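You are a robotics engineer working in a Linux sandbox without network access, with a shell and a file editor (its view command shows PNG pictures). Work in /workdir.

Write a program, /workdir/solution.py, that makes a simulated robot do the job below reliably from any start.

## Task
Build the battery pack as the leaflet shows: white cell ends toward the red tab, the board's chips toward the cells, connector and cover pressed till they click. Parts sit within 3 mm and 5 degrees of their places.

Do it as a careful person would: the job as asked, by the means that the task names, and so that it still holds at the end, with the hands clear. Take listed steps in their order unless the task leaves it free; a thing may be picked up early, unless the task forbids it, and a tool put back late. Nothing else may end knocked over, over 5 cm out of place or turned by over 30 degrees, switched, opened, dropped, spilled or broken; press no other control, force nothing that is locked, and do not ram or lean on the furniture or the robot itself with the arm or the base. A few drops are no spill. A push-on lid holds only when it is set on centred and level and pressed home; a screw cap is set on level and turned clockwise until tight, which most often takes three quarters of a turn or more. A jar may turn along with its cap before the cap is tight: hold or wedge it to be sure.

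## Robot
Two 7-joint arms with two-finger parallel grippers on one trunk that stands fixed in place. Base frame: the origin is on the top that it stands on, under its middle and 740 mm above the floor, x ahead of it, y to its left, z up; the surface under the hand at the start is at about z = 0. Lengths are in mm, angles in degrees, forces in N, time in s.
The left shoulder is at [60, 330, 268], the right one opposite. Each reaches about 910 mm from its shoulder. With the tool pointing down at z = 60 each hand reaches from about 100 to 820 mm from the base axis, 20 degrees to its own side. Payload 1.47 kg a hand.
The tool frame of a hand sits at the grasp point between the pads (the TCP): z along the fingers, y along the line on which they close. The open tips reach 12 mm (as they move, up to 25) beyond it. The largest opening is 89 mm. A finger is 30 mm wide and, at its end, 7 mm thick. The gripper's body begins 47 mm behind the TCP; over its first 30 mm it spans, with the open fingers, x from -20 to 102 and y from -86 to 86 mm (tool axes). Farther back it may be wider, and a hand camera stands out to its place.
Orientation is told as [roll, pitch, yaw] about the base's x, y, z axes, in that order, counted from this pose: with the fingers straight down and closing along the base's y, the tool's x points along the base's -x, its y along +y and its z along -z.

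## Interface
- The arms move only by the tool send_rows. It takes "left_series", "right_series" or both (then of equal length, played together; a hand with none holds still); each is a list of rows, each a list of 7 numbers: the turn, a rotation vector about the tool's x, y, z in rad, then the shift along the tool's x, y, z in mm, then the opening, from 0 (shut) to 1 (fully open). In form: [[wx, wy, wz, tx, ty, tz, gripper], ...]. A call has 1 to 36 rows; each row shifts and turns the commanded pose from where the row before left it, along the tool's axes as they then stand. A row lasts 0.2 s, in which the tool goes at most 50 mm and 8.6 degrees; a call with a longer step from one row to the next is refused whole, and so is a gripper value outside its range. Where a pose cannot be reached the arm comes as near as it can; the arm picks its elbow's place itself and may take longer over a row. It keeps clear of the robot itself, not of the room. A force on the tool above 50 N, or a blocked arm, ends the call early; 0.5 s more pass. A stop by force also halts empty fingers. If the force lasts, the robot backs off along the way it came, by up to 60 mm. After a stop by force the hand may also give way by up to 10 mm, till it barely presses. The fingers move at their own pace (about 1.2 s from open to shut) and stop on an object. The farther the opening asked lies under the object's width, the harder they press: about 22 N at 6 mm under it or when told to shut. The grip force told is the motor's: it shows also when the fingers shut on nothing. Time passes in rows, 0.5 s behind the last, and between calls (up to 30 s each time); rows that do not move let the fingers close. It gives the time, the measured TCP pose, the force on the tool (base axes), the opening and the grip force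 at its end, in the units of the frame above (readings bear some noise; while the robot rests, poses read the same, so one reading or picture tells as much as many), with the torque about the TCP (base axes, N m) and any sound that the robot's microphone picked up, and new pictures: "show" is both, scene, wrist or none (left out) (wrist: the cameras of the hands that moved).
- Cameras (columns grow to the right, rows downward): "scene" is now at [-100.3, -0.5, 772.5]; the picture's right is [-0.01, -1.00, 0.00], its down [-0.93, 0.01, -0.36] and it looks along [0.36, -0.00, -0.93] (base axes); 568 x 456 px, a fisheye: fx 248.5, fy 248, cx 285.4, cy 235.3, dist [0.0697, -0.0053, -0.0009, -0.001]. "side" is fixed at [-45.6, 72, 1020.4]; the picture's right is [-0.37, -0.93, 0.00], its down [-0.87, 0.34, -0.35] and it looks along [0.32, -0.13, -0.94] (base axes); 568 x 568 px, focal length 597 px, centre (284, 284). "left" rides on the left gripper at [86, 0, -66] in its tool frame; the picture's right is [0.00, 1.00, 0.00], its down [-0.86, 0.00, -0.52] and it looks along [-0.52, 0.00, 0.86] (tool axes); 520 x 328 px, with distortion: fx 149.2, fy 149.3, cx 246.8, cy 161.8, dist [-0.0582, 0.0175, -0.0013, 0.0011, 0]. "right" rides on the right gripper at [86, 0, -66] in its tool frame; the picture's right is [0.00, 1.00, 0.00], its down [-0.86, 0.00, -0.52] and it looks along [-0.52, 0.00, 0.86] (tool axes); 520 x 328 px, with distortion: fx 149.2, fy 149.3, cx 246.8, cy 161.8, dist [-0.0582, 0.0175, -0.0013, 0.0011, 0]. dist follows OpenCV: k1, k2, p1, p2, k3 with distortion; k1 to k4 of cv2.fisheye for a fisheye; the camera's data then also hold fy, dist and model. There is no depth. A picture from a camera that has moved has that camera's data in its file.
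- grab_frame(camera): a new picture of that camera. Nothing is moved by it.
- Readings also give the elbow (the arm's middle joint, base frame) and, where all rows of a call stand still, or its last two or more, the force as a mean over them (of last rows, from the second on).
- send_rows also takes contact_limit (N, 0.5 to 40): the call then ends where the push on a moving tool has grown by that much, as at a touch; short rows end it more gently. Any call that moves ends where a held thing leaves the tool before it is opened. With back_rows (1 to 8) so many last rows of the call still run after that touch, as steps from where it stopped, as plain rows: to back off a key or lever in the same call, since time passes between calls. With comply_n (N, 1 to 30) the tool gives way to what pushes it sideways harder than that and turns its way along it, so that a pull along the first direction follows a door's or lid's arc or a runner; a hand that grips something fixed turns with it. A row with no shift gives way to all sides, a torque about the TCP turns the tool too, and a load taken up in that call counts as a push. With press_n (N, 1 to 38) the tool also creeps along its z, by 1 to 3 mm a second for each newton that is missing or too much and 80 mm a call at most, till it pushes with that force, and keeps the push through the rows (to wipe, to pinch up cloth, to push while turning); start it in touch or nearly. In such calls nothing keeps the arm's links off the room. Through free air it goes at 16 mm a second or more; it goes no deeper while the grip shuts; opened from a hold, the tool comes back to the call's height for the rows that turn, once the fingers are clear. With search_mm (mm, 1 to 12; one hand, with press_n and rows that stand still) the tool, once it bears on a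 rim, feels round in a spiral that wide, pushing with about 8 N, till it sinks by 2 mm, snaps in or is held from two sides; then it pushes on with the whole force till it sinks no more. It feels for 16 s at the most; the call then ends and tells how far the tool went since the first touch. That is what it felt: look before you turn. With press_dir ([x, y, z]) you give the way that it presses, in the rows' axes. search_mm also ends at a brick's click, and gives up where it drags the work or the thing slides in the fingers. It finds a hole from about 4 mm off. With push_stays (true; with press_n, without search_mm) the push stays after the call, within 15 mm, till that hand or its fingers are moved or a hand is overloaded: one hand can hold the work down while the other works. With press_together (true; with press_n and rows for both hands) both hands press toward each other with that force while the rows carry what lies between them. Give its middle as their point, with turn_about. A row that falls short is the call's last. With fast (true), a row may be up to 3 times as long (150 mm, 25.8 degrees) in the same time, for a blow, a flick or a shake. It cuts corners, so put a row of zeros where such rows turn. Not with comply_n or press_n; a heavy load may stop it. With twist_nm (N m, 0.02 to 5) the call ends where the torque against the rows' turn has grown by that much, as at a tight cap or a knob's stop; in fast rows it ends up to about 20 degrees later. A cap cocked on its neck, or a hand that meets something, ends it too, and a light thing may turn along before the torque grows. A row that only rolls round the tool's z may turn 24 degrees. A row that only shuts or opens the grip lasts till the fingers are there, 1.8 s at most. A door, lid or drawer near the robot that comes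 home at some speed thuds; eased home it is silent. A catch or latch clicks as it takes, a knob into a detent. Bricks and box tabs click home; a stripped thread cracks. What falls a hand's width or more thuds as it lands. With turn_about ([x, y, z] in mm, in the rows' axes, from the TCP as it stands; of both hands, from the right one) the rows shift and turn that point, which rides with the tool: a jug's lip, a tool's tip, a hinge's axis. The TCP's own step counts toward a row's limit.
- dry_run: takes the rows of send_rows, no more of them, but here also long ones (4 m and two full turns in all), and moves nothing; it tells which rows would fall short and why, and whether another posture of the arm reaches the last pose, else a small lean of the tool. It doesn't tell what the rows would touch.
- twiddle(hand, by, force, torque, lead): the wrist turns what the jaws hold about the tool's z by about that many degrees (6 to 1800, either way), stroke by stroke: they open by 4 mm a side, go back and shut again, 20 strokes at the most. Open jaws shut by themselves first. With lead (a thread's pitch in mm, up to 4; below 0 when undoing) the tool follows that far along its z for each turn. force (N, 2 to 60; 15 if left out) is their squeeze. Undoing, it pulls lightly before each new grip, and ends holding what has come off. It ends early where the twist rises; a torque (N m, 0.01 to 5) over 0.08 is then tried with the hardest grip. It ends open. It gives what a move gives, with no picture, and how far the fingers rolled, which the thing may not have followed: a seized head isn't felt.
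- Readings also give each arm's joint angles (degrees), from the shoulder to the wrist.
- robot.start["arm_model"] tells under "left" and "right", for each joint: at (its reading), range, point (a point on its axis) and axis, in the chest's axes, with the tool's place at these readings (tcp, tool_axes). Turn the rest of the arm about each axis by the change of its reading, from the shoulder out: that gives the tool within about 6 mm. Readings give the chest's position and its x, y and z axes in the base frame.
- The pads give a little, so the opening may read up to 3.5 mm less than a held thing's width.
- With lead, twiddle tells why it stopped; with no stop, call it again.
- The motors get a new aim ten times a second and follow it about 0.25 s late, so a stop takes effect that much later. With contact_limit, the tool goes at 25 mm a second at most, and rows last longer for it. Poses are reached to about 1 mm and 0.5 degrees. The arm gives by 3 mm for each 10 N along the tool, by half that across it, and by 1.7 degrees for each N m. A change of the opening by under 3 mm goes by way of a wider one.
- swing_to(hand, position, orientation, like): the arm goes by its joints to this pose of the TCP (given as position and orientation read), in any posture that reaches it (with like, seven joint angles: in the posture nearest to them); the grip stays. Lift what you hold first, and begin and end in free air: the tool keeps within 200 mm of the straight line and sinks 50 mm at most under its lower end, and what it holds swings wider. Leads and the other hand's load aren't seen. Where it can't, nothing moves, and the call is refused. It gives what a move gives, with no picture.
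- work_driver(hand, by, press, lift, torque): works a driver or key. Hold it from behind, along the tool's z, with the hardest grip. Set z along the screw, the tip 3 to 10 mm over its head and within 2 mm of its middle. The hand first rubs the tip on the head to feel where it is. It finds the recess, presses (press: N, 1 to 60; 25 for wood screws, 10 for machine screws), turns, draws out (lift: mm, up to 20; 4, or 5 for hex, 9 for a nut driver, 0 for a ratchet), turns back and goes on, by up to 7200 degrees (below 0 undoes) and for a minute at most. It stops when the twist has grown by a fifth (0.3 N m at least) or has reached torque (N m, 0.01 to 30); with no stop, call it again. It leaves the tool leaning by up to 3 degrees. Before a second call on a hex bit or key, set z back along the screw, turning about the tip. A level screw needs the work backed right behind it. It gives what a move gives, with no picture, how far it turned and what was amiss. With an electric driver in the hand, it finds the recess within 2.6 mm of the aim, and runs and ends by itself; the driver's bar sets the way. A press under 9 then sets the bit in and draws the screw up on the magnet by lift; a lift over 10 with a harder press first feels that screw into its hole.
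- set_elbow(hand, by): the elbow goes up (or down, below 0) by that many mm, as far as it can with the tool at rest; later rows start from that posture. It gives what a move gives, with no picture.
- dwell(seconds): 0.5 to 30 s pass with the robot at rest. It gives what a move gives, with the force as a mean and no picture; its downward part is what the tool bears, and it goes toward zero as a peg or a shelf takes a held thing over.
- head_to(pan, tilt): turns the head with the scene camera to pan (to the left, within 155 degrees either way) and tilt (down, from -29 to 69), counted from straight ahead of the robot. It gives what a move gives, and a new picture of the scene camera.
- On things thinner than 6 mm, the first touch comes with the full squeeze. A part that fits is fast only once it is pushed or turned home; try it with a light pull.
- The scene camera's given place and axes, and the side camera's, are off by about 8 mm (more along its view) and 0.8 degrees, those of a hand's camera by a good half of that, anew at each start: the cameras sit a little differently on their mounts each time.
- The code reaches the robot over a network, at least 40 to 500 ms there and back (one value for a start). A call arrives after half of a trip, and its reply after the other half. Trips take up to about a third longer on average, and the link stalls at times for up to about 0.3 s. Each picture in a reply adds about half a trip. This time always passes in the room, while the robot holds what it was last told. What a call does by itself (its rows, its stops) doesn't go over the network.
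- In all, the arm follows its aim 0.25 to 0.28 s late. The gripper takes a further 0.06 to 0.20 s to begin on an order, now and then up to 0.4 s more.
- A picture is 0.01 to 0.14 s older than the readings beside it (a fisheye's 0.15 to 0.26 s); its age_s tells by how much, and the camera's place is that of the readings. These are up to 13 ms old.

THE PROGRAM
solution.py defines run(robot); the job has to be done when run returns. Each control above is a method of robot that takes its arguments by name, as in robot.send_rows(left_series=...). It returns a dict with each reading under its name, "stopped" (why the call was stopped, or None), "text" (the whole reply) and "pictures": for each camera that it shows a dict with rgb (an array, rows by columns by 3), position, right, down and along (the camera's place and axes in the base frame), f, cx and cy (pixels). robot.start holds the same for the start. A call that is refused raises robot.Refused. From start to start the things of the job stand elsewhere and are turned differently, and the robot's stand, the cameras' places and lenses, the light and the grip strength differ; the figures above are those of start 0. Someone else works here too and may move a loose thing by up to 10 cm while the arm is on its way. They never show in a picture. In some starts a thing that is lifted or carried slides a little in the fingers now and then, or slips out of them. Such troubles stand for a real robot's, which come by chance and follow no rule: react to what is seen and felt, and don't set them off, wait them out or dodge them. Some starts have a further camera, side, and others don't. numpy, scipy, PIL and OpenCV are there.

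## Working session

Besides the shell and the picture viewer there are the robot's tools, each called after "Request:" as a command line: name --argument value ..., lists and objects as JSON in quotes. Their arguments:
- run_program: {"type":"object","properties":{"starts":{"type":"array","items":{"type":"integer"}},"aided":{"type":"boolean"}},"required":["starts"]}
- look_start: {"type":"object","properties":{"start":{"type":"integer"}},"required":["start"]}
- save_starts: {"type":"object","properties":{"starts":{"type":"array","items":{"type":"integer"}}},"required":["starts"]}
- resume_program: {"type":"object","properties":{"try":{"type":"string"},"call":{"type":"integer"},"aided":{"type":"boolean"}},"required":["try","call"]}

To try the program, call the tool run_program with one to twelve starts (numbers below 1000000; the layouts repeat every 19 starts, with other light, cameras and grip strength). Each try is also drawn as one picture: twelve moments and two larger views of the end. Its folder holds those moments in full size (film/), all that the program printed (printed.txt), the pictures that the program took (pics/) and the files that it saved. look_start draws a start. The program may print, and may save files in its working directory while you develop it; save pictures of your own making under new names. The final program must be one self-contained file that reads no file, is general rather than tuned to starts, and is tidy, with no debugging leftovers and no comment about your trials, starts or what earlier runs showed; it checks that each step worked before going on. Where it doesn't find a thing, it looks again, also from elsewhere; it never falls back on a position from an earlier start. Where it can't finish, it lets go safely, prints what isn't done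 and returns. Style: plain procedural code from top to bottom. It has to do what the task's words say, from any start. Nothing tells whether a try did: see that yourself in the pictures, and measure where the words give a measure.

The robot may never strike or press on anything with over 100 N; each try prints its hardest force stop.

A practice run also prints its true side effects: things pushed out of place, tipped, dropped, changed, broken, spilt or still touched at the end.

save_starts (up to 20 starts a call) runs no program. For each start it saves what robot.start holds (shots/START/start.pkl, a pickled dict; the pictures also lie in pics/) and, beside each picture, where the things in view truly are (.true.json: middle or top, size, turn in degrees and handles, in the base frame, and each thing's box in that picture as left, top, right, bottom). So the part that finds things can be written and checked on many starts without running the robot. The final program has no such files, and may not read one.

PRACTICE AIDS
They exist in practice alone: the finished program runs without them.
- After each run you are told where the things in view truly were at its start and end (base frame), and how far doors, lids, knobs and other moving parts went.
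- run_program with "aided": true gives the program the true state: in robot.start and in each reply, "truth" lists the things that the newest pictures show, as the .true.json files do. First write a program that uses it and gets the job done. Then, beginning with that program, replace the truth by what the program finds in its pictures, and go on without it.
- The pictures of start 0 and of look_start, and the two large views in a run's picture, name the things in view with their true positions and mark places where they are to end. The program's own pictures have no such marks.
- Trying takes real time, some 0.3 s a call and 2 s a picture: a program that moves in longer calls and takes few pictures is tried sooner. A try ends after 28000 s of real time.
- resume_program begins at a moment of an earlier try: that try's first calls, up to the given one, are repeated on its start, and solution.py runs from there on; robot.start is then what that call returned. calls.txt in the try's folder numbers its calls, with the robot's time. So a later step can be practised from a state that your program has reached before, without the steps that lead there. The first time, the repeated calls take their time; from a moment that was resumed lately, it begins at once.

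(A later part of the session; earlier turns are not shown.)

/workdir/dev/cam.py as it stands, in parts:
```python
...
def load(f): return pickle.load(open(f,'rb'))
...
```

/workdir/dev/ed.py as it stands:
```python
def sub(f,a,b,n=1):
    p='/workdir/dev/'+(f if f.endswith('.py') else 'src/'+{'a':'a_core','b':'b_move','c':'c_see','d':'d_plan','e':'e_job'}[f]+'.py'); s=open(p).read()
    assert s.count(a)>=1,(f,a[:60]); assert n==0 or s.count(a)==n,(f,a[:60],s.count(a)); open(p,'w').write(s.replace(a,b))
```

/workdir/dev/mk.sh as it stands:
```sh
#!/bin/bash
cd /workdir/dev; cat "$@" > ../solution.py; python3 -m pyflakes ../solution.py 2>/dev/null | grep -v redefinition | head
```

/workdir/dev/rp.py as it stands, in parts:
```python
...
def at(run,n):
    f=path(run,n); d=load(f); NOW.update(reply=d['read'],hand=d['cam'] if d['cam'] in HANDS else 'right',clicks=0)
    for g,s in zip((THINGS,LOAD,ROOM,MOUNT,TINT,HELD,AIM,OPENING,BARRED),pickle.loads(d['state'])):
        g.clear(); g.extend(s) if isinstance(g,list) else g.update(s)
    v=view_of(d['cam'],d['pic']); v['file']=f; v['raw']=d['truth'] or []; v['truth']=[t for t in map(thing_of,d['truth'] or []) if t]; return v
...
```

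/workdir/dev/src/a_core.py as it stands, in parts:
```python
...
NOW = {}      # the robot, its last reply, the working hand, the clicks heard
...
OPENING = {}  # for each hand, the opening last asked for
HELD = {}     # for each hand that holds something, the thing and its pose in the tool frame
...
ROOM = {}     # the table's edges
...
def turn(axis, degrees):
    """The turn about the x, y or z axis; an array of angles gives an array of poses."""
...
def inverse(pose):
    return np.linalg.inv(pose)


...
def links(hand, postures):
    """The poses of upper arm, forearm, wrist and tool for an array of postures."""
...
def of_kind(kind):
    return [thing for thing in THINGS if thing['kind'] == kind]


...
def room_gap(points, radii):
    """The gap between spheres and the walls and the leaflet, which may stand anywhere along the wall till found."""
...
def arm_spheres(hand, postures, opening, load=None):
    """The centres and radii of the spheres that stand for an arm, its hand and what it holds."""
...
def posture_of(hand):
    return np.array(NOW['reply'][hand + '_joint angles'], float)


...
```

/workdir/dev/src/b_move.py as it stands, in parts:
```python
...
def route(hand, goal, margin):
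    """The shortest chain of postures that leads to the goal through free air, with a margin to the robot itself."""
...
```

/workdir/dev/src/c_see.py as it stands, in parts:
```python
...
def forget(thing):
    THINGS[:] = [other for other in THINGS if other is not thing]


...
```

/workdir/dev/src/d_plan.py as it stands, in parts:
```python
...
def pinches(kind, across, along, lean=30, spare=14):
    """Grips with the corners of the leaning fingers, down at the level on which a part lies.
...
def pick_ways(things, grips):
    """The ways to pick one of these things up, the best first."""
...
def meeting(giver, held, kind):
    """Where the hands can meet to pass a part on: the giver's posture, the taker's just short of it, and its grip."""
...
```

```bash
cd /workdir/dev; for s in 233 230; do echo == $s; grep "SETBACK\|SLIP\|retrieve\|strays\|lift_off\|shove\|DONE\|TRUE\|inspect\|reach_down\|set_down\|heard\|STOP\|meeting" /workdir/runs/040_start$s/log.txt | sed -n '9,62p' | cut -c1-160; done
```

```text
== 233
 318.9 reach_down board (314.7 -296.9 13.0|-87.5)
 337.9 SLIP board (258.3 -32.4 78.3|-81.7)
 337.9 SETBACK the board slipped from the hand #42
 341.7     TRUE #43 board [261.0, -30.0, 22.0] yaw -63.0 tilt 90 [21.0, 23.0]
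 341.7 retrieve board (258.4 -33.0 55.0|-81.7)
 348.3 strays #44 (257.9 -31.1 13.0|-60.0)
 357.3 reach_down stray board (257.9 -31.1 19.5|-60.0)
 366.9 set_down (423.8 318.8 28.8|-60.0)
 380.6 lift_off board (257.9 -31.1 13.0|-60.0) True
 380.6 retrieve board (400.0 359.9 9.5|-60.0)
 383.5     TRUE #45 board [401.0, 357.0, 1.0] yaw -60.0 tilt 90 [0.0, 2.0]
 383.5 strays #45 (402.0 358.0 1.0|-60.0)
 389.3 inspect board (402.0 358.0 1.0|-60.0) -> [('flat board', '(401.6 357.9 1.0|-60.1)', -90)]
 397.7 reach_down flat board (401.1 357.7 1.0|-60.0)
 407.4 meeting left [ 105.6  -54.9  -80.   150.1   -3.9   33.3 -142.3] [ 16.1 -21.4   5.4 145.2  52.6  67.  -25.5]
 414.9   heard thud
 414.9 SETBACK the board slipped from the hand #47
 414.9 retrieve board (392.7 740.2 68.7|-19.7)
 418.7     TRUE #48 board [267.0, 756.0, -739.0] yaw 36.0 tilt 90 [-740.0, -738.0]
 418.7 strays #48 
 423.7 strays #49 
 427.1 strays #50 
 432.1 strays #51 
 437.1 strays #52 
 440.5 strays #53 
 444.5 strays #54 
 448.6 strays #55 
 453.6 strays #56 
 458.9 strays #57 
 465.7 strays #58 
 471.8 strays #59 
 479.5 strays #60 
 484.7 strays #61 
 490.4 strays #62 
 495.7 strays #63 
 503.3 strays #64 
 508.3 strays #65 
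 512.2 strays #66 
 516.3 strays #67 
 526.0 reach_down board (278.4 -19.1 16.0|-91.9)
 533.8 SETBACK the board is not where it was last seen #68
 543.5 strays #69 
 547.1 strays #70 
 550.9 strays #71 
 554.9 strays #72 
 559.9 strays #73 
 565.2 strays #74 
 571.5 strays #75 
 576.9 strays #76 
 584.6 strays #77 
 589.8 strays #78 
 595.3 strays #79 
 601.1 strays #80 
== 230
 316.9 reach_down board (393.7 -429.2 13.0|-123.0)
 336.7 SLIP board (383.8 -110.1 77.8|-96.6)
 336.7 SETBACK the board slipped from the hand #43
 340.5     TRUE #44 board [398.0, -113.0, 6.0] yaw -97.0 tilt 90 [0.0, 11.0]
 340.5 retrieve board (383.6 -111.4 54.7|-96.6)
 346.3 reach_down board (384.2 -111.5 16.0|-96.6)
 354.1 SETBACK the board is not where it was last seen #45
 359.6 strays #46 (398.1 -116.4 1.0|-96.0)
 365.7 inspect board (398.1 -116.4 1.0|-96.0) -> [('flat board', '(397.6 -112.6 1.0|-96.3)', -90)]
 365.7 shove board(397.6 -112.6 1.0|-96.3)
 375.1 reach_down stray board (397.6 -112.6 9.8|-96.3)
 385.2 SETBACK the board is not where it was last seen #47
 385.2 retrieve board (397.6 -112.6 1.0|-96.3)
 389.5     TRUE #48 board [396.0, -121.0, 6.0] yaw -97.0 tilt 90 [0.0, 12.0]
 389.5 reach_down board (384.1 -112.0 16.0|-96.6)
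 397.1 SETBACK the board is not where it was last seen #48
 405.6 strays #49 (397.7 -125.0 1.0|-96.0)
 410.6 inspect board (397.7 -125.0 1.0|-96.0) -> [('flat board', '(396.2 -121.1 1.0|-96.1)', -90)]
 410.6 shove board(396.2 -121.1 1.0|-96.1)
 418.7 reach_down stray board (396.2 -121.1 9.8|-96.1)
 429.0 SETBACK the board is not where it was last seen #50
 429.0 retrieve board (396.2 -121.1 1.0|-96.1)
 433.3     TRUE #51 board [395.0, -131.0, 7.0] yaw -97.0 tilt 90 [0.0, 14.0]
 433.3 reach_down board (384.1 -111.8 16.0|-96.6)
 440.9 SETBACK the board is not where it was last seen #51
 449.2 strays #52 (396.2 -135.6 1.0|-96.0)
 454.1 inspect board (396.2 -135.6 1.0|-96.0) -> [('flat board', '(395.3 -131.4 1.0|-96.4)', -90)]
 454.1 shove board(395.3 -131.4 1.0|-96.4)
 463.1 reach_down stray board (395.3 -131.4 9.8|-96.4)
 473.5 SETBACK the board is not where it was last seen #53
 473.5 retrieve board (395.3 -131.4 1.0|-96.4)
 479.4     TRUE #54 board [394.0, -140.0, 8.0] yaw -97.0 tilt 90 [0.0, 15.0]
 479.4 strays #54 (395.4 -143.8 1.0|-96.0)
 484.2 inspect board (395.4 -143.8 1.0|-96.0) -> [('flat board', '(394.8 -140.6 1.0|-95.7)', -90)]
 484.2 shove board(394.8 -140.6 1.0|-95.7)
 491.0 reach_down stray board (394.8 -140.6 9.8|-95.7)
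 501.2 SETBACK the board is not where it was last seen #55
 501.2 retrieve board (394.8 -140.6 1.0|-95.7)
 507.9     TRUE #56 board [389.0, -174.0, 9.0] yaw -97.0 tilt 90 [8.0, 10.0]
 507.9 strays #56 (390.7 -177.8 1.0|-96.0)
 512.7 inspect board (390.7 -177.8 1.0|-96.0) -> [('flat board', '(388.6 -179.8 1.0|-97.2)', -90)]
 512.7 shove board(388.6 -179.8 1.0|-97.2)
 518.2 reach_down stray board (388.6 -179.8 9.8|-97.2)
 528.3 SETBACK the board is not where it was last seen #57
 528.3 retrieve board (388.6 -179.8 1.0|-97.2)
 531.3     TRUE #58 board [393.0, -141.0, 8.0] yaw -97.0 tilt 90 [0.0, 15.0]
 531.3 strays #58 (392.8 -145.7 1.0|-96.0)
 537.5 inspect board (392.8 -145.7 1.0|-96.0) -> [('flat board', '(393.4 -141.2 1.0|-96.1)', -90)]
 537.5 shove board(393.4 -141.2 1.0|-96.1)
 545.1 reach_down stray board (393.4 -141.2 9.8|-96.1)
 555.9 SETBACK the board is not where it was last seen #59
 555.9 retrieve board (393.4 -141.2 1.0|-96.1)
 561.8     TRUE #60 board [393.0, -145.0, 8.0] yaw -97.0 tilt 90 [0.0, 16.0]
 561.8 strays #60 (395.5 -149.6 1.0|-96.0)
```

```bash
cd /workdir/dev; for s in 229 232 234 235; do echo == $s; grep "SETBACK\|SLIP\|lift_off\|shove\|DONE\|TRUE\|inspect\|set_down\|heard\|STOP\|meeting" /workdir/runs/040_start$s/log.txt | cut -c1-130 | head -34; done
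```

```text
== 229
 154.9 fill DONE 1 plate
 174.2 SETBACK the plate slipped from the hand #32
 187.1 SETBACK the plate is not where it was last seen #33
 206.9 SETBACK the plate is not where it was last seen #34
 209.1 lift_off plate (329.0 -92.6 1.5|168.0) False
 226.9 SETBACK the plate is not where it was last seen #35
 229.1 lift_off plate (332.2 -88.6 1.5|144.0) False
 237.3 SETBACK the plate is not where it was last seen #35
 239.5 lift_off plate (301.2 -65.8 16.0|-8.9) False
 247.9 SETBACK the plate is not where it was last seen #35
 250.1 lift_off plate (297.2 -91.5 16.0|-8.9) False
 261.6 SETBACK the plate is not where it was last seen #36
 283.6 SETBACK the plate is not where it was last seen #37
 285.8 lift_off plate (326.1 -91.5 1.5|156.0) False
 296.3 inspect plate (332.2 -90.7 1.5|156.0) -> [('flat plate', '(328.5 -92.4 1.5|171.7)', None)]
 312.7 set_down (213.4 -102.0 28.8|171.7)
 339.8 meeting left [-66.8  76.8  85.  143.9  -2.8  32.8  88.2] [ 37.8 -37.9   1.5 162.7  58.6  26.1  11.8]
 386.6 fill DONE 2 plate
 421.9 fill DONE 3 plate
 457.1 fill DONE 4 plate
 481.2 SLIP board (301.8 -101.5 78.0|60.6)
 481.2 SETBACK the board slipped from the hand #51
 484.4     TRUE #52 board [314.0, -102.0, 13.0] yaw -138.0 tilt 90 [12.0, 14.0]
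 495.7 SETBACK the board is not where it was last seen #53
 500.3     TRUE #54 board [313.0, -102.0, 13.0] yaw -139.0 tilt 90 [12.0, 14.0]
 514.2 set_down (234.4 -7.1 28.8|43.7)
 522.6 lift_off board (314.0 -102.3 13.0|-136.0) True
 525.3     TRUE #55 board [200.0, -40.0, 1.0] yaw -136.0 tilt 90 [0.0, 2.0]
 530.3 inspect board (199.8 -40.0 1.0|-136.0) -> [('flat board', '(199.6 -40.4 1.0|-135.6)', 90)]
 543.9 meeting right [ 25.8  13.9  -6.4 115.7  50.5  80.1 -16.4] [ 27.  -25.3  -2.5 150.4  56.4  49.  -12.1]
 587.7 fill DONE 5 board
== 232
 147.9 SETBACK the plate slipped from the hand #30
 195.0 set_down (279.8 -181.0 27.8|77.8)
 203.8 lift_off plate (257.4 -228.8 5.5|-12.0) True
 212.7 inspect plate (273.9 -192.3 1.5|-0.0) -> [('plate', '(278.0 -188.9 9.0|-2.7)', None)]
 252.2 fill DONE 1 plate
 286.7 fill DONE 2 plate
 321.6 fill DONE 3 plate
 365.7 fill DONE 4 plate
 391.8 SLIP board (366.3 0.9 77.2|84.9)
 391.8 SETBACK the board slipped from the hand #54
 395.4     TRUE #55 board [378.0, 0.0, 7.0] yaw -96.0 tilt 90 [0.0, 14.0]
 407.3 SETBACK the board is not where it was last seen #56
 421.1 inspect board (376.6 -0.6 1.0|-96.0) -> [('flat board', '(377.9 -0.3 1.0|-96.3)', -90)]
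 421.1 shove board(377.9 -0.3 1.0|-96.3)
 434.8 SETBACK the board is not where it was last seen #58
 441.3     TRUE #59 board [390.0, -10.0, 6.0] yaw -85.0 tilt 124 [0.0, 12.0]
 447.4 inspect board (388.1 -10.6 1.0|-84.0) -> []
 464.9 set_down (264.8 -127.3 28.8|95.9)
 472.5 lift_off board (388.1 -10.6 1.0|-84.0) True
 478.4     TRUE #61 board [260.0, -79.0, 9.0] yaw -84.0 tilt 180 [0.0, 18.0]
 482.5 inspect board (260.4 -81.5 1.0|-84.0) -> [('board', '(260.5 -79.1 9.0|-83.9)', None)]
 495.1   STOP stopped in row 1 (right hand): the held thing left the tool; the commanded pose is now the measured one
 495.1 SETBACK the board slipped from the hand #63
 499.7     TRUE #64 board [270.0, -78.0, 1.0] yaw -84.0 tilt 90 [0.0, 2.0]
 505.4 inspect board (271.1 -78.8 1.0|-84.0) -> [('flat board', '(270.2 -78.0 1.0|-84.0)', 90)]
 522.0 meeting right [ -42.5   52.9   84.9  112.5  -12.5   68.  -140.6] [ 86.7 -61.  -73.6 161.5  -0.6  21.5  15.4]
 569.1 fill DONE 5 board
== 234
 136.8   STOP stopped in row 2 (left hand): the held thing left the tool; the commanded pose is now the measured one
 136.8 SETBACK the plate slipped from the hand #30
 152.4 set_down (279.5 -160.0 32.1|-176.2)
 178.0 SETBACK the plate slipped from the hand #32
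 187.9 inspect plate (287.9 -67.5 1.5|-72.0) -> [('flat plate', '(288.8 -66.6 1.5|-75.6)', None)]
 205.6 meeting left [-66.5  76.7  85.1 144.   -2.7  32.5 -91.8] [ 37.8 -37.9   1.5 162.7  58.6  26.1  11.8]
 249.6 fill DONE 1 plate
 283.2 fill DONE 2 plate
 318.0 fill DONE 3 plate
 349.4 fill DONE 4 plate
 375.9 SLIP board (373.3 -31.2 77.8|120.3)
 375.9 SETBACK the board slipped from the hand #48
 378.8     TRUE #49 board [392.0, -24.0, 1.0] yaw -78.0 tilt 90 [0.0, 2.0]
 390.0 SETBACK the board is not where it was last seen #50
 399.2 inspect board (391.8 -25.7 1.0|-80.0) -> [('flat board', '(391.8 -24.3 1.0|-77.8)', -90)]
 399.2 shove board(391.8 -24.3 1.0|-77.8)
 415.9 SETBACK the board is not where it was last seen #52
 420.7     TRUE #53 board [393.0, -30.0, 1.0] yaw -78.0 tilt 90 [0.0, 2.0]
 424.7 inspect board (391.8 -29.4 1.0|-80.0) -> [('flat board', '(393.2 -30.0 1.0|-78.0)', -90)]
 424.7 shove board(393.2 -30.0 1.0|-78.0)
 439.4 SETBACK the board is not where it was last seen #54
 444.3     TRUE #55 board [397.0, -52.0, 1.0] yaw -81.0 tilt 90 [0.0, 2.0]
 448.0 inspect board (397.3 -53.6 1.0|-80.0) -> [('flat board', '(396.8 -51.7 1.0|-81.1)', -90)]
 448.0 shove board(396.8 -51.7 1.0|-81.1)
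 462.8 SETBACK the board is not where it was last seen #56
 467.6     TRUE #57 board [398.0, -66.0, 1.0] yaw -84.0 tilt 90 [0.0, 2.0]
 471.4 inspect board (398.8 -67.0 1.0|-84.0) -> [('flat board', '(398.1 -66.2 1.0|-84.0)', -90)]
 471.4 shove board(398.1 -66.2 1.0|-84.0)
 486.4 SETBACK the board is not where it was last seen #58
 491.3     TRUE #59 board [397.0, -87.0, 1.0] yaw -88.0 tilt 90 [0.0, 2.0]
 495.0 inspect board (396.0 -87.8 1.0|-88.0) -> [('flat board', '(396.9 -87.4 1.0|-88.1)', -90)]
 495.0 shove board(396.9 -87.4 1.0|-88.1)
 508.4 SETBACK the board is not where it was last seen #60
 510.7     TRUE #61 board [402.0, -53.0, 1.0] yaw -92.0 tilt 90 [0.0, 2.0]
== 235
 169.0 fill DONE 1 plate
 208.7 fill DONE 2 plate
 250.2 fill DONE 3 plate
 290.6 fill DONE 4 plate
 319.9 SLIP board (212.0 -58.7 78.1|-89.8)
 319.9 SETBACK the board slipped from the hand #42
 323.4     TRUE #43 board [210.0, -57.0, 21.0] yaw -90.0 tilt 0 [12.0, 30.0]
 358.7 SETBACK the board did not go home #45
 386.6 fill DONE 5 board
```

```bash
cd /workdir/dev; awk '$2>395 && $2<416' /workdir/runs/040_start233/calls.txt | cut -c1-260; sed -n 1,40p mock.py | cut -c1-200
```

```text
202 396.7 s swing_to
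203 397.7 s send_rows
204 399.4 s send_rows
205 400.4 s send_rows
206 402.6 s send_rows
207 404.8 s send_rows
208 406.2 s send_rows
209 407.4 s send_rows
210 410.2 s send_rows
211 413.2 s swing_to
212 414.9 s swing_to
import sys,os,copy,pickle,time
sys.path.insert(0,'/workdir/dev')
from layouts import truth
os.makedirs('/workdir/tmp/mock',exist_ok=True); 
def go(s):
    os.makedirs(f'/workdir/tmp/mock/{s}',exist_ok=True); os.chdir(f'/workdir/tmp/mock/{s}')
    G={}; exec(compile(open('/workdir/solution.py').read(),'solution.py','exec'),G); G['keep']=lambda *a:None
    np=G['np']; Rotation=G['Rotation']
    class R:
        class Refused(Exception): pass
        def __init__(s_):
            st=pickle.load(open(f'/workdir/shots/{s}/start.pkl','rb')); s_.q={h:np.array(st[h+'_joint angles']) for h in('left','right')}
            s_.T=copy.deepcopy(truth(s)); s_.w={'left':88.7,'right':88.7}; s_.held={}; s_.t=0; s_.start=s_.reply()
        def pose(s_,h): return G['links'](h,s_.q[h])[0,3]
        def reply(s_):
            r={'t':s_.t,'stopped':None,'pictures':{},'heard':'snap'}
            for h in s_.q:
                P=s_.pose(h); r[h+'_position']=P[:3,3]; r[h+'_orientation']=Rotation.from_matrix((P@G['DOWN'])[:3,:3]).as_euler('xyz',degrees=True); r[h+'_joint angles']=s_.q[h]; r[h+'_width']=s_.w[h]
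                if h in s_.held:
                    o,L=s_.held[h]; W=P@L; o['centre']=list(W[:3,3]); o['yaw']=G['heading'](W[:3,0])
            r['truth']=s_.T; return r
        def grab_frame(s_,camera): return s_.reply()
        def swing_to(s_,hand,position,orientation,like):
            s_.t+=np.abs(s_.q[hand]-like).max()/50+.7; s_.q[hand]=np.array(like); return s_.reply()
        def send_rows(s_,**k):
            for h in s_.q:
                P=s_.pose(h)
                for row in k.get(h+'_series',[]):
                    P=P@G['twist'](np.degrees(row[:3]),row[3:6]); q=G['nearest_posture'](h,P,s_.q[h]); s_.t+=.2
                    if q is not None: s_.q[h]=q
                    if row[6]==0 and h not in s_.held:
                        o=min((o for o in s_.T if 'holder' not in o['name']),key=lambda o:np.linalg.norm(o['centre'][:2]-P[:2,3])); L=np.linalg.inv(P)@G['level'](*o['centre'],o['yaw']); s_.held[h]=o,L
                    elif row[6]>0:
                        s_.reply()
                        if h in s_.held and 'cell' in s_.held[h][0]['name'] and s_.held[h][0]['centre'][2]>20: s_.held[h][0]['centre'][2]=12
                        s_.held.pop(h,None); s_.w[h]=row[6]*89
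            s_.t+=.7; return s_.reply()
    t=time.time(); r=R(); G['run'](r); print(s,'cpu %.0f robot %.0f'%(time.time()-t,r.t)); os.system("grep -E 'FAIL|SETB|fetch|shell|now|calib|None' log.txt | cut -c1-150| head -12")
for s in sys.argv[1:]: go(int(s))
```

```bash
cd /workdir/dev; export OMP_NUM_THREADS=1; cat > t21.py <<'E'
from rp import *
v=at('040_start233',47); print(ROOM, posture_of('left'), posture_of('right'))
t=of_kind('flat board')[0]; w=pick_ways([t],pinches('flat board',0,48))[0]; print(w['hand'],w['above'])
forget(t); HELD['left']=t,inverse(w['grip']['pose']); OPENING['left']=10; NOW['reply']['left_joint angles']=w['above']
ps,g=meeting('left',HELD['left'][1]@turn('x',-90),'board'); print(ps)
for k in range(4):
    t0=time.time(); ch=route('left',ps[0],36); print(ch, '%.1f'%(time.time()-t0))
    if len(ch):
        P=np.vstack([links('left',np.linspace(a,b,20))[:,3,:3,3] for a,b in zip(ch,ch[1:])]); print(P.min(0),P.max(0))
E
python3 t21.py
python3 - <<'E'
from ed import sub
sub('a','''    """For each posture, the least gaps to the room, to the robot itself and to the table's things."""
    points, radii = arm_spheres(hand, postures, opening, load)
''','''    """For each posture, the least gaps to the room, to the robot itself and to the table's things.

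    For a load the room ends short of the table's open edges, so that nothing can fall to the floor.
    """
    points, radii = arm_spheres(hand, postures, opening, load)
    room = room_gap(points, radii).min(1)
    if load is not None:
        x, y, _ = (links(hand, postures)[:, 3] @ load[1])[:, :3, 3].T
        room = np.minimum(room, np.minimum(x - ROOM['back'], ROOM['left'] - y) - 30)
''')
sub('a',"np.stack([room_gap(points, radii).min(1), body,","np.stack([room, body,")
E
python3 t21.py
```

```text
{'back': np.int64(-152), 'front': np.int64(636), 'right': np.int64(-640), 'left': np.int64(584)} [-136.4   36.2   99.6  161.   -11.5   28.8  -83.8] [ -0.4 -24.9   0.2  95.    0.2 110.1  54.1]
left [-137.1   34.6  101.2  161.1   -8.1   28.6  -86. ]
(array([ 105.6,  -54.9,  -80. ,  150.2,   -3.9,   33.2, -142.2]), array([ 16.1, -21.4,   5.4, 145.2,  52.6,  67. , -25.5]))
[[-137.1   34.6  101.2  161.1   -8.1   28.6  -86. ]
 [-122.7   32.   106.4  146.6    4.    12.5  -89.9]
 [ -12.3  -15.     0.   125.     0.    70.   -86. ]
 [ 105.6  -54.9  -80.   150.2   -3.9   33.2 -142.2]] 1.3
[338.   34.7  78. ] [539.1 426.2 303.1]
[[-137.1   34.6  101.2  161.1   -8.1   28.6  -86. ]
 [ -71.7    4.1   46.2  119.4    3.4   39.9 -101.1]
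 [ 105.6  -54.9  -80.   150.2   -3.9   33.2 -142.2]] 0.3
[338.   34.7  64.5] [562.9 558.5 345.2]
[[-137.1   34.6  101.2  161.1   -8.1   28.6  -86. ]
 [-111.7   21.    96.6  123.8  -32.8   62.6  -86.9]
 [ 105.6  -54.9  -80.   150.2   -3.9   33.2 -142.2]] 0.5
[338.   34.7  78. ] [491.5 518.3 290.3]
[[-137.1   34.6  101.2  161.1   -8.1   28.6  -86. ]
 [-110.8   15.9  107.9  124.1  -25.3   70.7  -75.7]
 [ 105.6  -54.9  -80.   150.2   -3.9   33.2 -142.2]] 0.6
[338.   34.7  78. ] [472.8 425.6 298.4]
{'back': np.int64(-152), 'front': np.int64(636), 'right': np.int64(-640), 'left': np.int64(584)} [-136.4   36.2   99.6  161.   -11.5   28.8  -83.8] [ -0.4 -24.9   0.2  95.    0.2 110.1  54.1]
left [-137.1   34.6  101.2  161.1   -8.1   28.6  -86. ]
(array([ 105.6,  -54.9,  -80. ,  150.2,   -3.9,   33.2, -142.2]), array([ 16.1, -21.4,   5.4, 145.2,  52.6,  67. , -25.5]))
[[-137.1   34.6  101.2  161.1   -8.1   28.6  -86. ]
 [-122.7   32.   106.4  146.6    4.    12.5  -89.9]
 [ -12.3  -15.     0.   125.     0.    70.   -86. ]
 [ 105.6  -54.9  -80.   150.2   -3.9   33.2 -142.2]] 1.3
[338.   34.7  78. ] [539.1 426.2 303.1]
[[-137.1   34.6  101.2  161.1   -8.1   28.6  -86. ]
 [-108.3   10.2   88.1  122.4   -5.9   45.8  -88.1]
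 [ 105.6  -54.9  -80.   150.2   -3.9   33.2 -142.2]] 0.5
[338.   34.7  78. ] [535.5 508.3 330.8]
[[-137.1   34.6  101.2  161.1   -8.1   28.6  -86. ]
 [-111.7   21.    96.6  123.8  -32.8   62.6  -86.9]
 [ 105.6  -54.9  -80.   150.2   -3.9   33.2 -142.2]] 0.6
[338.   34.7  78. ] [491.5 518.3 290.3]
[[-137.1   34.6  101.2  161.1   -8.1   28.6  -86. ]
 [-110.8   15.9  107.9  124.1  -25.3   70.7  -75.7]
 [ 105.6  -54.9  -80.   150.2   -3.9   33.2 -142.2]] 0.5
[338.   34.7  78. ] [472.8 425.6 298.4]
```

```bash
cd /workdir/dev; ./mk.sh src/*.py; python3 lint.py; ./mk.sh src/*.py z_dev.py; cp -r src ../tmp/src_0950
```

```text
(no output)
```

Request:
run_program --starts '[236,237,238,239,240,241,242,243,244,245]' --aided false

```text
start 236: the program ran to its end; ended at 627 s after 422 calls; force stops 0; side effects: none; picture: runs/041_start236/film.png
truly, at the start (base frame, mm): battery shell middle [318.0, -9.0, 6.0], turned -86.0 degrees; battery cell middle [202.0, 217.0, 9.0], turned 79.0 degrees; battery cell middle [398.0, 392.0, 9.0], turned -96.0 degrees; battery cell middle [440.0, 209.0, 9.0], turned -106.0 degrees; battery cell middle [111.0, 72.0, 9.0], turned -38.0 degrees; battery cell middle [503.0, 349.0, 9.0], turned -35.0 degrees; battery cell middle [201.0, -75.0, 9.0], turned -5.0 degrees; contact plate middle [332.0, -237.0, 13.0], turned -109.0 degrees; contact plate middle [319.0, -274.0, 13.0], turned -109.0 degrees; contact plate middle [306.0, -312.0, 13.0], turned -109.0 degrees; contact plate middle [293.0, -350.0, 13.0], turned -109.0 degrees; protection board middle [374.0, -314.0, 13.0], turned -109.0 degrees; connector block middle [208.0, -242.0, 8.0], turned -60.0 degrees; battery cover middle [418.0, 9.0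, 10.0], turned -86.0 degrees; slotted plate holder middle [336.0, -301.0, 5.0], turned -109.0 degrees; leaflet middle [570.0, -61.0, 133.0], turned -91.0 degrees
truly, at the end (base frame, mm): battery shell middle [320.0, -11.0, 6.0], turned -86.0 degrees; battery cell middle [312.0, 71.0, 12.0], turned -85.0 degrees; battery cell middle [323.0, -77.0, 12.0], turned -86.0 degrees; battery cell middle [290.0, 69.0, 12.0], turned -86.0 degrees; battery cell middle [301.0, -79.0, 12.0], turned -86.0 degrees; battery cell middle [295.0, -5.0, 12.0], turned -86.0 degrees; battery cell middle [317.0, -3.0, 12.0], turned -86.0 degrees; contact plate middle [298.0, 106.0, 12.0], turned -85.0 degrees; contact plate middle [304.0, 33.0, 12.0], turned -86.0 degrees; contact plate middle [309.0, -41.0, 12.0], turned -86.0 degrees; contact plate middle [315.0, -114.0, 12.0], turned 94.0 degrees; protection board middle [330.0, -2.0, 12.0], turned -86.0 degrees; connector block middle [352.0, -61.0, 11.0], turned -85.0 degrees; battery cover middle [308.0, -4.0, 16.0], turned -86.0 degrees

start 237: the program ran to its end; ended at 785 s after 488 calls; force stops 0; side effects: none; picture: runs/041_start237/film.png
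truly, at the start (base frame, mm): battery shell middle [335.0, 34.0, 6.0], turned -90.0 degrees; battery cell middle [378.0, 210.0, 13.0], turned -112.0 degrees; battery cell middle [227.0, 151.0, 9.0], turned -74.0 degrees; battery cell middle [310.0, 471.0, 9.0], turned -59.0 degrees; battery cell middle [176.0, 251.0, 9.0], turned -147.0 degrees; battery cell middle [258.0, 378.0, 9.0], turned 101.0 degrees; battery cell middle [526.0, 278.0, 9.0], turned -71.0 degrees; contact plate middle [289.0, -169.0, 13.0], turned -73.0 degrees; contact plate middle [300.0, -207.0, 13.0], turned -73.0 degrees; contact plate middle [312.0, -245.0, 13.0], turned -73.0 degrees; contact plate middle [323.0, -283.0, 13.0], turned -73.0 degrees; protection board middle [368.0, -207.0, 13.0], turned -73.0 degrees; connector block middle [479.0, -363.0, 8.0], turned 159.0 degrees; battery cover middle [457.0, 29.0, 10.0], turned -86.0 degrees; ribbed cell holder middle [370.0, 302.0, 4.0], turned -90.0 degrees; slotted plate holder middle [330.0, -219.0, 5.0], turned -73.0 degrees
truly, at the end (base frame, mm): battery shell middle [337.0, 35.0, 6.0], turned -90.0 degrees; battery cell middle [314.0, 118.0, 12.0], turned -90.0 degrees; battery cell middle [336.0, 118.0, 12.0], turned -90.0 degrees; battery cell middle [335.0, 43.0, 12.0], turned -91.0 degrees; battery cell middle [335.0, -30.0, 12.0], turned -90.0 degrees; battery cell middle [313.0, -30.0, 12.0], turned -90.0 degrees; battery cell middle [314.0, 43.0, 12.0], turned -90.0 degrees; contact plate middle [325.0, 154.0, 12.0], turned -90.0 degrees; contact plate middle [325.0, 81.0, 12.0], turned 90.0 degrees; contact plate middle [325.0, 7.0, 12.0], turned 90.0 degrees; contact plate middle [324.0, -67.0, 12.0], turned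 -90.0 degrees; protection board middle [348.0, 44.0, 12.0], turned -90.0 degrees; connector block middle [365.0, -16.0, 11.0], turned -90.0 degrees; battery cover middle [326.0, 44.0, 16.0], turned -90.0 degrees

start 238: the program ran to its end; ended at 823 s after 492 calls; force stops 0; side effects: none; picture: runs/041_start238/film.png
truly, at the start (base frame, mm): battery shell middle [218.0, -85.0, 6.0], turned 74.0 degrees; battery cell middle [459.0, 326.0, 9.0], turned -37.0 degrees; battery cell middle [498.0, 237.0, 9.0], turned -19.0 degrees; battery cell middle [108.0, 206.0, 9.0], turned -71.0 degrees; battery cell middle [184.0, 119.0, 9.0], turned 57.0 degrees; battery cell middle [324.0, 212.0, 14.0], turned 102.0 degrees; battery cell middle [246.0, 321.0, 9.0], turned -6.0 degrees; contact plate middle [324.0, -293.0, 13.0], turned -73.0 degrees; contact plate middle [335.0, -331.0, 13.0], turned -73.0 degrees; contact plate middle [346.0, -370.0, 13.0], turned -73.0 degrees; contact plate middle [358.0, -408.0, 13.0], turned -73.0 degrees; protection board middle [403.0, -332.0, 13.0], turned -73.0 degrees; connector block middle [217.0, -282.0, 8.0], turned 54.0 degrees; battery cover middle [378.0, -85.0, 10.0], turned 95.0 degrees; leaflet middle [579.0, -58.0, 133.0], turned -90.0 degrees; ribbed cell holder middle [320.0, 202.0, 4.0], turned -90.0 degrees
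truly, at the end (base frame, mm): battery shell middle [231.0, -93.0, 6.0], turned 104.0 degrees; battery cell middle [254.0, -173.0, 12.0], turned 104.0 degrees; battery cell middle [275.0, -168.0, 12.0], turned 104.0 degrees; battery cell middle [239.0, -24.0, 12.0], turned 104.0 degrees; battery cell middle [257.0, -95.0, 12.0], turned 104.0 degrees; battery cell middle [236.0, -101.0, 12.0], turned 104.0 degrees; battery cell middle [217.0, -29.0, 12.0], turned 104.0 degrees; contact plate middle [274.0, -206.0, 12.0], turned 104.0 degrees; contact plate middle [219.0, 9.0, 12.0], turned 104.0 degrees; contact plate middle [238.0, -63.0, 12.0], turned -76.0 degrees; contact plate middle [256.0, -134.0, 12.0], turned -76.0 degrees; protection board middle [223.0, -105.0, 12.0], turned 104.0 degrees; connector block middle [192.0, -50.0, 11.0], turned -76.0 degrees; battery cover middle [244.0, -99.0, 16.0], turned -76.0 degrees

start 239: the program ran to its end; ended at 696 s after 459 calls; force stops 0; side effects: none; picture: runs/041_start239/film.png
truly, at the start (base frame, mm): battery shell middle [173.0, 133.0, 6.0], turned -69.0 degrees; battery cell middle [552.0, 280.0, 9.0], turned 62.0 degrees; battery cell middle [383.0, -184.0, 9.0], turned -98.0 degrees; battery cell middle [360.0, 153.0, 13.0], turned -69.0 degrees; battery cell middle [246.0, -153.0, 9.0], turned -117.0 degrees; battery cell middle [366.0, 300.0, 9.0], turned 33.0 degrees; battery cell middle [294.0, -11.0, 9.0], turned -90.0 degrees; contact plate middle [366.0, -333.0, 13.0], turned -90.0 degrees; contact plate middle [366.0, -373.0, 13.0], turned -90.0 degrees; contact plate middle [367.0, -413.0, 13.0], turned -90.0 degrees; contact plate middle [367.0, -453.0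, 13.0], turned -90.0 degrees; protection board middle [431.0, -392.0, 13.0], turned -90.0 degrees; connector block middle [139.0, -169.0, 8.0], turned 165.0 degrees; battery cover middle [472.0, -110.0, 10.0], turned -92.0 degrees; ribbed cell holder middle [370.0, 152.0, 4.0], turned -90.0 degrees; leaflet middle [624.0, -123.0, 133.0], turned -89.0 degrees
truly, at the end (base frame, mm): battery shell middle [230.0, 49.0, 6.0], turned -99.0 degrees; battery cell middle [218.0, -15.0, 12.0], turned -99.0 degrees; battery cell middle [230.0, 57.0, 12.0], turned -99.0 degrees; battery cell middle [241.0, 131.0, 12.0], turned -99.0 degrees; battery cell middle [208.0, 61.0, 12.0], turned -99.0 degrees; battery cell middle [195.0, -12.0, 12.0], turned -99.0 degrees; battery cell middle [219.0, 134.0, 12.0], turned -99.0 degrees; contact plate middle [201.0, -50.0, 12.0], turned 81.0 degrees; contact plate middle [213.0, 23.0, 12.0], turned -99.0 degrees; contact plate middle [225.0, 96.0, 12.0], turned 81.0 degrees; contact plate middle [236.0, 169.0, 12.0], turned 81.0 degrees; protection board middle [242.0, 56.0, 12.0], turned -99.0 degrees; connector block middle [250.0, -6.0, 11.0], turned 81.0 degrees; battery cover middle [221.0, 59.0, 16.0], turned -99.0 degrees

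start 240: the program ran to its end; ended at 779 s after 471 calls; force stops 0; side effects: none; picture: runs/041_start240/film.png
truly, at the start (base frame, mm): battery shell middle [158.0, 75.0, 6.0], turned 75.0 degrees; battery cell middle [215.0, 324.0, 9.0], turned -132.0 degrees; battery cell middle [306.0, 129.0, 9.0], turned -126.0 degrees; battery cell middle [295.0, -15.0, 9.0], turned 5.0 degrees; battery cell middle [329.0, 359.0, 13.0], turned 85.0 degrees; battery cell middle [430.0, 434.0, 9.0], turned -65.0 degrees; battery cell middle [181.0, 417.0, 9.0], turned -103.0 degrees; contact plate middle [247.0, -185.0, 13.0], turned -97.0 degrees; contact plate middle [242.0, -225.0, 13.0], turned -97.0 degrees; contact plate middle [237.0, -265.0, 13.0], turned -97.0 degrees; contact plate middle [232.0, -304.0, 13.0], turned -97.0 degrees; protection board middle [304.0, -253.0, 13.0], turned -97.0 degrees; connector block middle [232.0, -116.0, 8.0], turned 132.0 degrees; battery cover middle [415.0, 42.0, 10.0], turned -90.0 degrees; ribbed cell holder middle [356.0, 298.0, 4.0], turned -91.0 degrees; leaflet middle [566.0, 96.0, 133.0], turned -87.0 degrees
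truly, at the end (base frame, mm): battery shell middle [173.0, 50.0, 6.0], turned 76.0 degrees; battery cell middle [191.0, 113.0, 12.0], turned 76.0 degrees; battery cell middle [154.0, -30.0, 12.0], turned 76.0 degrees; battery cell middle [176.0, -35.0, 12.0], turned 76.0 degrees; battery cell middle [194.0, 36.0, 12.0], turned 76.0 degrees; battery cell middle [173.0, 42.0, 12.0], turned 76.0 degrees; battery cell middle [213.0, 108.0, 12.0], turned 76.0 degrees; contact plate middle [175.0, 3.0, 12.0], turned 76.0 degrees; contact plate middle [157.0, -69.0, 12.0], turned 76.0 degrees; contact plate middle [192.0, 75.0, 12.0], turned -104.0 degrees; contact plate middle [211.0, 146.0, 12.0], turned -104.0 degrees; protection board middle [160.0, 44.0, 12.0], turned 76.0 degrees; connector block middle [158.0, 107.0, 11.0], turned 76.0 degrees; battery cover middle [181.0, 40.0, 16.0], turned -104.0 degrees

start 241: the program ran to its end; ended at 1076 s after 661 calls; force stops 0; side effects: none; picture: runs/041_start241/film.png
truly, at the start (base frame, mm): battery shell middle [208.0, 96.0, 6.0], turned -136.0 degrees; battery cell middle [353.0, 356.0, 13.0], turned 121.0 degrees; battery cell middle [519.0, 379.0, 9.0], turned -35.0 degrees; battery cell middle [437.0, 326.0, 9.0], turned 28.0 degrees; battery cell middle [269.0, 221.0, 9.0], turned -145.0 degrees; battery cell middle [165.0, 389.0, 9.0], turned -11.0 degrees; battery cell middle [48.0, 229.0, 9.0], turned 62.0 degrees; contact plate middle [323.0, -104.0, 13.0], turned -101.0 degrees; contact plate middle [316.0, -143.0, 13.0], turned -101.0 degrees; contact plate middle [308.0, -182.0, 13.0], turned -101.0 degrees; contact plate middle [301.0, -222.0, 13.0], turned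 -101.0 degrees; protection board middle [376.0, -175.0, 13.0], turned -101.0 degrees; connector block middle [226.0, -169.0, 8.0], turned 131.0 degrees; battery cover middle [384.0, 92.0, 10.0], turned -95.0 degrees; leaflet middle [569.0, 67.0, 133.0], turned -88.0 degrees; ribbed cell holder middle [320.0, 352.0, 4.0], turned -90.0 degrees
truly, at the end (base frame, mm): battery shell middle [209.0, 95.0, 6.0], turned -136.0 degrees; battery cell middle [213.0, 103.0, 12.0], turned -136.0 degrees; battery cell middle [198.0, 118.0, 12.0], turned -136.0 degrees; battery cell middle [267.0, 154.0, 12.0], turned -136.0 degrees; battery cell middle [252.0, 170.0, 12.0], turned -136.0 degrees; battery cell middle [161.0, 51.0, 12.0], turned -136.0 degrees; battery cell middle [146.0, 67.0, 12.0], turned -136.0 degrees; contact plate middle [285.0, 188.0, 12.0], turned -136.0 degrees; contact plate middle [233.0, 136.0, 12.0], turned -136.0 degrees; contact plate middle [127.0, 33.0, 12.0], turned -136.0 degrees; contact plate middle [180.0, 85.0, 12.0], turned -136.0 degrees; protection board middle [223.0, 94.0, 12.0], turned -136.0 degrees; connector block middle [192.0, 39.0, 11.0], turned -136.0 degrees; battery cover middle [208.0, 109.0, 16.0], turned -136.0 degrees

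start 242: the program ran to its end; ended at 846 s after 426 calls; force stops 0; side effects: none; picture: runs/041_start242/film.png
truly, at the start (base frame, mm): battery shell middle [351.0, -16.0, 6.0], turned -90.0 degrees; battery cell middle [463.0, 418.0, 9.0], turned -74.0 degrees; battery cell middle [390.0, 387.0, 9.0], turned -140.0 degrees; battery cell middle [137.0, 146.0, 9.0], turned -159.0 degrees; battery cell middle [232.0, 116.0, 9.0], turned 17.0 degrees; battery cell middle [490.0, 184.0, 9.0], turned 59.0 degrees; battery cell middle [345.0, 286.0, 13.0], turned 95.0 degrees; contact plate middle [286.0, -197.0, 13.0], turned -122.0 degrees; contact plate middle [265.0, -231.0, 13.0], turned -122.0 degrees; contact plate middle [244.0, -265.0, 13.0], turned -122.0 degrees; contact plate middle [223.0, -299.0, 13.0], turned -122.0 degrees; protection board middle [310.0, -282.0, 13.0], turned -122.0 degrees; connector block middle [272.0, 69.0, 8.0], turned -6.0 degrees; battery cover middle [445.0, 2.0, 10.0], turned -96.0 degrees; ribbed cell holder middle [374.0, 241.0, 4.0], turned -85.0 degrees; leaflet middle [604.0, 7.0, 133.0], turned -92.0 degrees
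truly, at the end (base frame, mm): battery shell middle [352.0, -18.0, 6.0], turned -90.0 degrees; battery cell middle [350.0, 64.0, 12.0], turned -90.0 degrees; battery cell middle [328.0, 65.0, 12.0], turned -90.0 degrees; battery cell middle [351.0, -83.0, 12.0], turned -90.0 degrees; battery cell middle [329.0, -10.0, 12.0], turned -90.0 degrees; battery cell middle [328.0, -83.0, 12.0], turned -90.0 degrees; battery cell middle [350.0, -9.0, 12.0], turned -90.0 degrees; contact plate middle [339.0, 101.0, 12.0], turned -90.0 degrees; contact plate middle [340.0, -46.0, 12.0], turned -90.0 degrees; contact plate middle [340.0, 27.0, 12.0], turned -90.0 degrees; contact plate middle [340.0, -120.0, 12.0], turned -90.0 degrees; protection board middle [363.0, -10.0, 12.0], turned -90.0 degrees; connector block middle [381.0, -69.0, 11.0], turned -90.0 degrees; battery cover middle [341.0, -10.0, 16.0], turned -90.0 degrees

start 243: the program ran to its end; ended at 682 s after 426 calls; force stops 0; side effects: none; picture: runs/041_start243/film.png
truly, at the start (base frame, mm): battery shell middle [302.0, -42.0, 6.0], turned -84.0 degrees; battery cell middle [179.0, 148.0, 9.0], turned 79.0 degrees; battery cell middle [481.0, -18.0, 9.0], turned 61.0 degrees; battery cell middle [398.0, 4.0, 9.0], turned -125.0 degrees; battery cell middle [158.0, 373.0, 9.0], turned 50.0 degrees; battery cell middle [470.0, 274.0, 9.0], turned 111.0 degrees; battery cell middle [94.0, 222.0, 9.0], turned -127.0 degrees; contact plate middle [335.0, -241.0, 13.0], turned -111.0 degrees; contact plate middle [320.0, -279.0, 13.0], turned -111.0 degrees; contact plate middle [306.0, -316.0, 13.0], turned -111.0 degrees; contact plate middle [291.0, -353.0, 13.0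], turned -111.0 degrees; protection board middle [374.0, -321.0, 13.0], turned -111.0 degrees; connector block middle [166.0, -205.0, 8.0], turned 73.0 degrees; battery cover middle [201.0, -23.0, 10.0], turned 93.0 degrees; slotted plate holder middle [336.0, -306.0, 5.0], turned -111.0 degrees; ribbed cell holder middle [370.0, 252.0, 4.0], turned -90.0 degrees
truly, at the end (base frame, mm): battery shell middle [303.0, -42.0, 6.0], turned -84.0 degrees; battery cell middle [301.0, -33.0, 12.0], turned -84.0 degrees; battery cell middle [270.0, 38.0, 12.0], turned -84.0 degrees; battery cell middle [293.0, 40.0, 12.0], turned -84.0 degrees; battery cell middle [287.0, -110.0, 12.0], turned -84.0 degrees; battery cell middle [279.0, -36.0, 12.0], turned -84.0 degrees; battery cell middle [308.0, -108.0, 12.0], turned -84.0 degrees; contact plate middle [277.0, 75.0, 12.0], turned 96.0 degrees; contact plate middle [286.0, 2.0, 12.0], turned -84.0 degrees; contact plate middle [294.0, -72.0, 12.0], turned -84.0 degrees; contact plate middle [301.0, -145.0, 12.0], turned 96.0 degrees; protection board middle [313.0, -32.0, 12.0], turned -84.0 degrees; connector block middle [337.0, -90.0, 11.0], turned -84.0 degrees; battery cover middle [292.0, -35.0, 16.0], turned 96.0 degrees

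start 244: the program ran to its end; ended at 660 s after 446 calls; force stops 0; side effects: none; picture: runs/041_start244/film.png
truly, at the start (base frame, mm): battery shell middle [364.0, 10.0, 6.0], turned -96.0 degrees; battery cell middle [205.0, 106.0, 9.0], turned -11.0 degrees; battery cell middle [289.0, 436.0, 9.0], turned 116.0 degrees; battery cell middle [212.0, 231.0, 9.0], turned -94.0 degrees; battery cell middle [169.0, -16.0, 9.0], turned 76.0 degrees; battery cell middle [485.0, 235.0, 9.0], turned -92.0 degrees; battery cell middle [440.0, 382.0, 9.0], turned 46.0 degrees; contact plate middle [366.0, -185.0, 13.0], turned -94.0 degrees; contact plate middle [363.0, -225.0, 13.0], turned -94.0 degrees; contact plate middle [361.0, -265.0, 13.0], turned -94.0 degrees; contact plate middle [358.0, -305.0, 13.0], turned -94.0 degrees; protection board middle [427.0, -250.0, 13.0], turned -94.0 degrees; connector block middle [236.0, -347.0, 8.0], turned -117.0 degrees; battery cover middle [472.0, -3.0, 10.0], turned -91.0 degrees; ribbed cell holder middle [370.0, 252.0, 4.0], turned -90.0 degrees; slotted plate holder middle [387.0, -247.0, 5.0], turned -94.0 degrees
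truly, at the end (base frame, mm): battery shell middle [366.0, 9.0, 6.0], turned -96.0 degrees; battery cell middle [351.0, 94.0, 12.0], turned -96.0 degrees; battery cell middle [358.0, -56.0, 12.0], turned -96.0 degrees; battery cell middle [373.0, 91.0, 12.0], turned -96.0 degrees; battery cell middle [365.0, 18.0, 12.0], turned -96.0 degrees; battery cell middle [335.0, -53.0, 12.0], turned -96.0 degrees; battery cell middle [343.0, 21.0, 12.0], turned -96.0 degrees; contact plate middle [366.0, 129.0, 12.0], turned 84.0 degrees; contact plate middle [358.0, 56.0, 12.0], turned 84.0 degrees; contact plate middle [350.0, -18.0, 12.0], turned 84.0 degrees; contact plate middle [343.0, -91.0, 12.0], turned 84.0 degrees; protection board middle [378.0, 17.0, 12.0], turned -96.0 degrees; connector block middle [388.0, -45.0, 11.0], turned -96.0 degrees; battery cover middle [356.0, 19.0, 16.0], turned 84.0 degrees

start 245: the program ran to its end; ended at 710 s after 439 calls; force stops 0; side effects: none; picture: runs/041_start245/film.png
truly, at the start (base frame, mm): battery shell middle [323.0, 15.0, 6.0], turned -91.0 degrees; battery cell middle [72.0, 131.0, 9.0], turned -35.0 degrees; battery cell middle [110.0, 419.0, 9.0], turned 177.0 degrees; battery cell middle [537.0, 372.0, 9.0], turned -2.0 degrees; battery cell middle [116.0, 68.0, 9.0], turned 11.0 degrees; battery cell middle [222.0, 74.0, 9.0], turned -86.0 degrees; battery cell middle [455.0, 349.0, 9.0], turned 58.0 degrees; contact plate middle [235.0, -164.0, 13.0], turned -119.0 degrees; contact plate middle [215.0, -199.0, 13.0], turned -119.0 degrees; contact plate middle [196.0, -234.0, 13.0], turned -119.0 degrees; contact plate middle [177.0, -269.0, 13.0], turned -119.0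 degrees; protection board middle [263.0, -248.0, 13.0], turned -119.0 degrees; connector block middle [149.0, -50.0, 8.0], turned -156.0 degrees; battery cover middle [410.0, 36.0, 10.0], turned -89.0 degrees; ribbed cell holder middle [320.0, 302.0, 4.0], turned -90.0 degrees; leaflet middle [565.0, 51.0, 133.0], turned -90.0 degrees
truly, at the end (base frame, mm): battery shell middle [325.0, 16.0, 6.0], turned -91.0 degrees; battery cell middle [321.0, -50.0, 12.0], turned -91.0 degrees; battery cell middle [299.0, -49.0, 12.0], turned -91.0 degrees; battery cell middle [325.0, 98.0, 12.0], turned -91.0 degrees; battery cell middle [301.0, 24.0, 12.0], turned -92.0 degrees; battery cell middle [303.0, 98.0, 12.0], turned -91.0 degrees; battery cell middle [322.0, 24.0, 12.0], turned -91.0 degrees; contact plate middle [313.0, 61.0, 12.0], turned 89.0 degrees; contact plate middle [315.0, 135.0, 12.0], turned 89.0 degrees; contact plate middle [312.0, -13.0, 12.0], turned -91.0 degrees; contact plate middle [310.0, -86.0, 12.0], turned -91.0 degrees; protection board middle [336.0, 24.0, 12.0], turned -91.0 degrees; connector block middle [351.0, -37.0, 11.0], turned 89.0 degrees; battery cover middle [314.0, 24.0, 16.0], turned 89.0 degrees
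```

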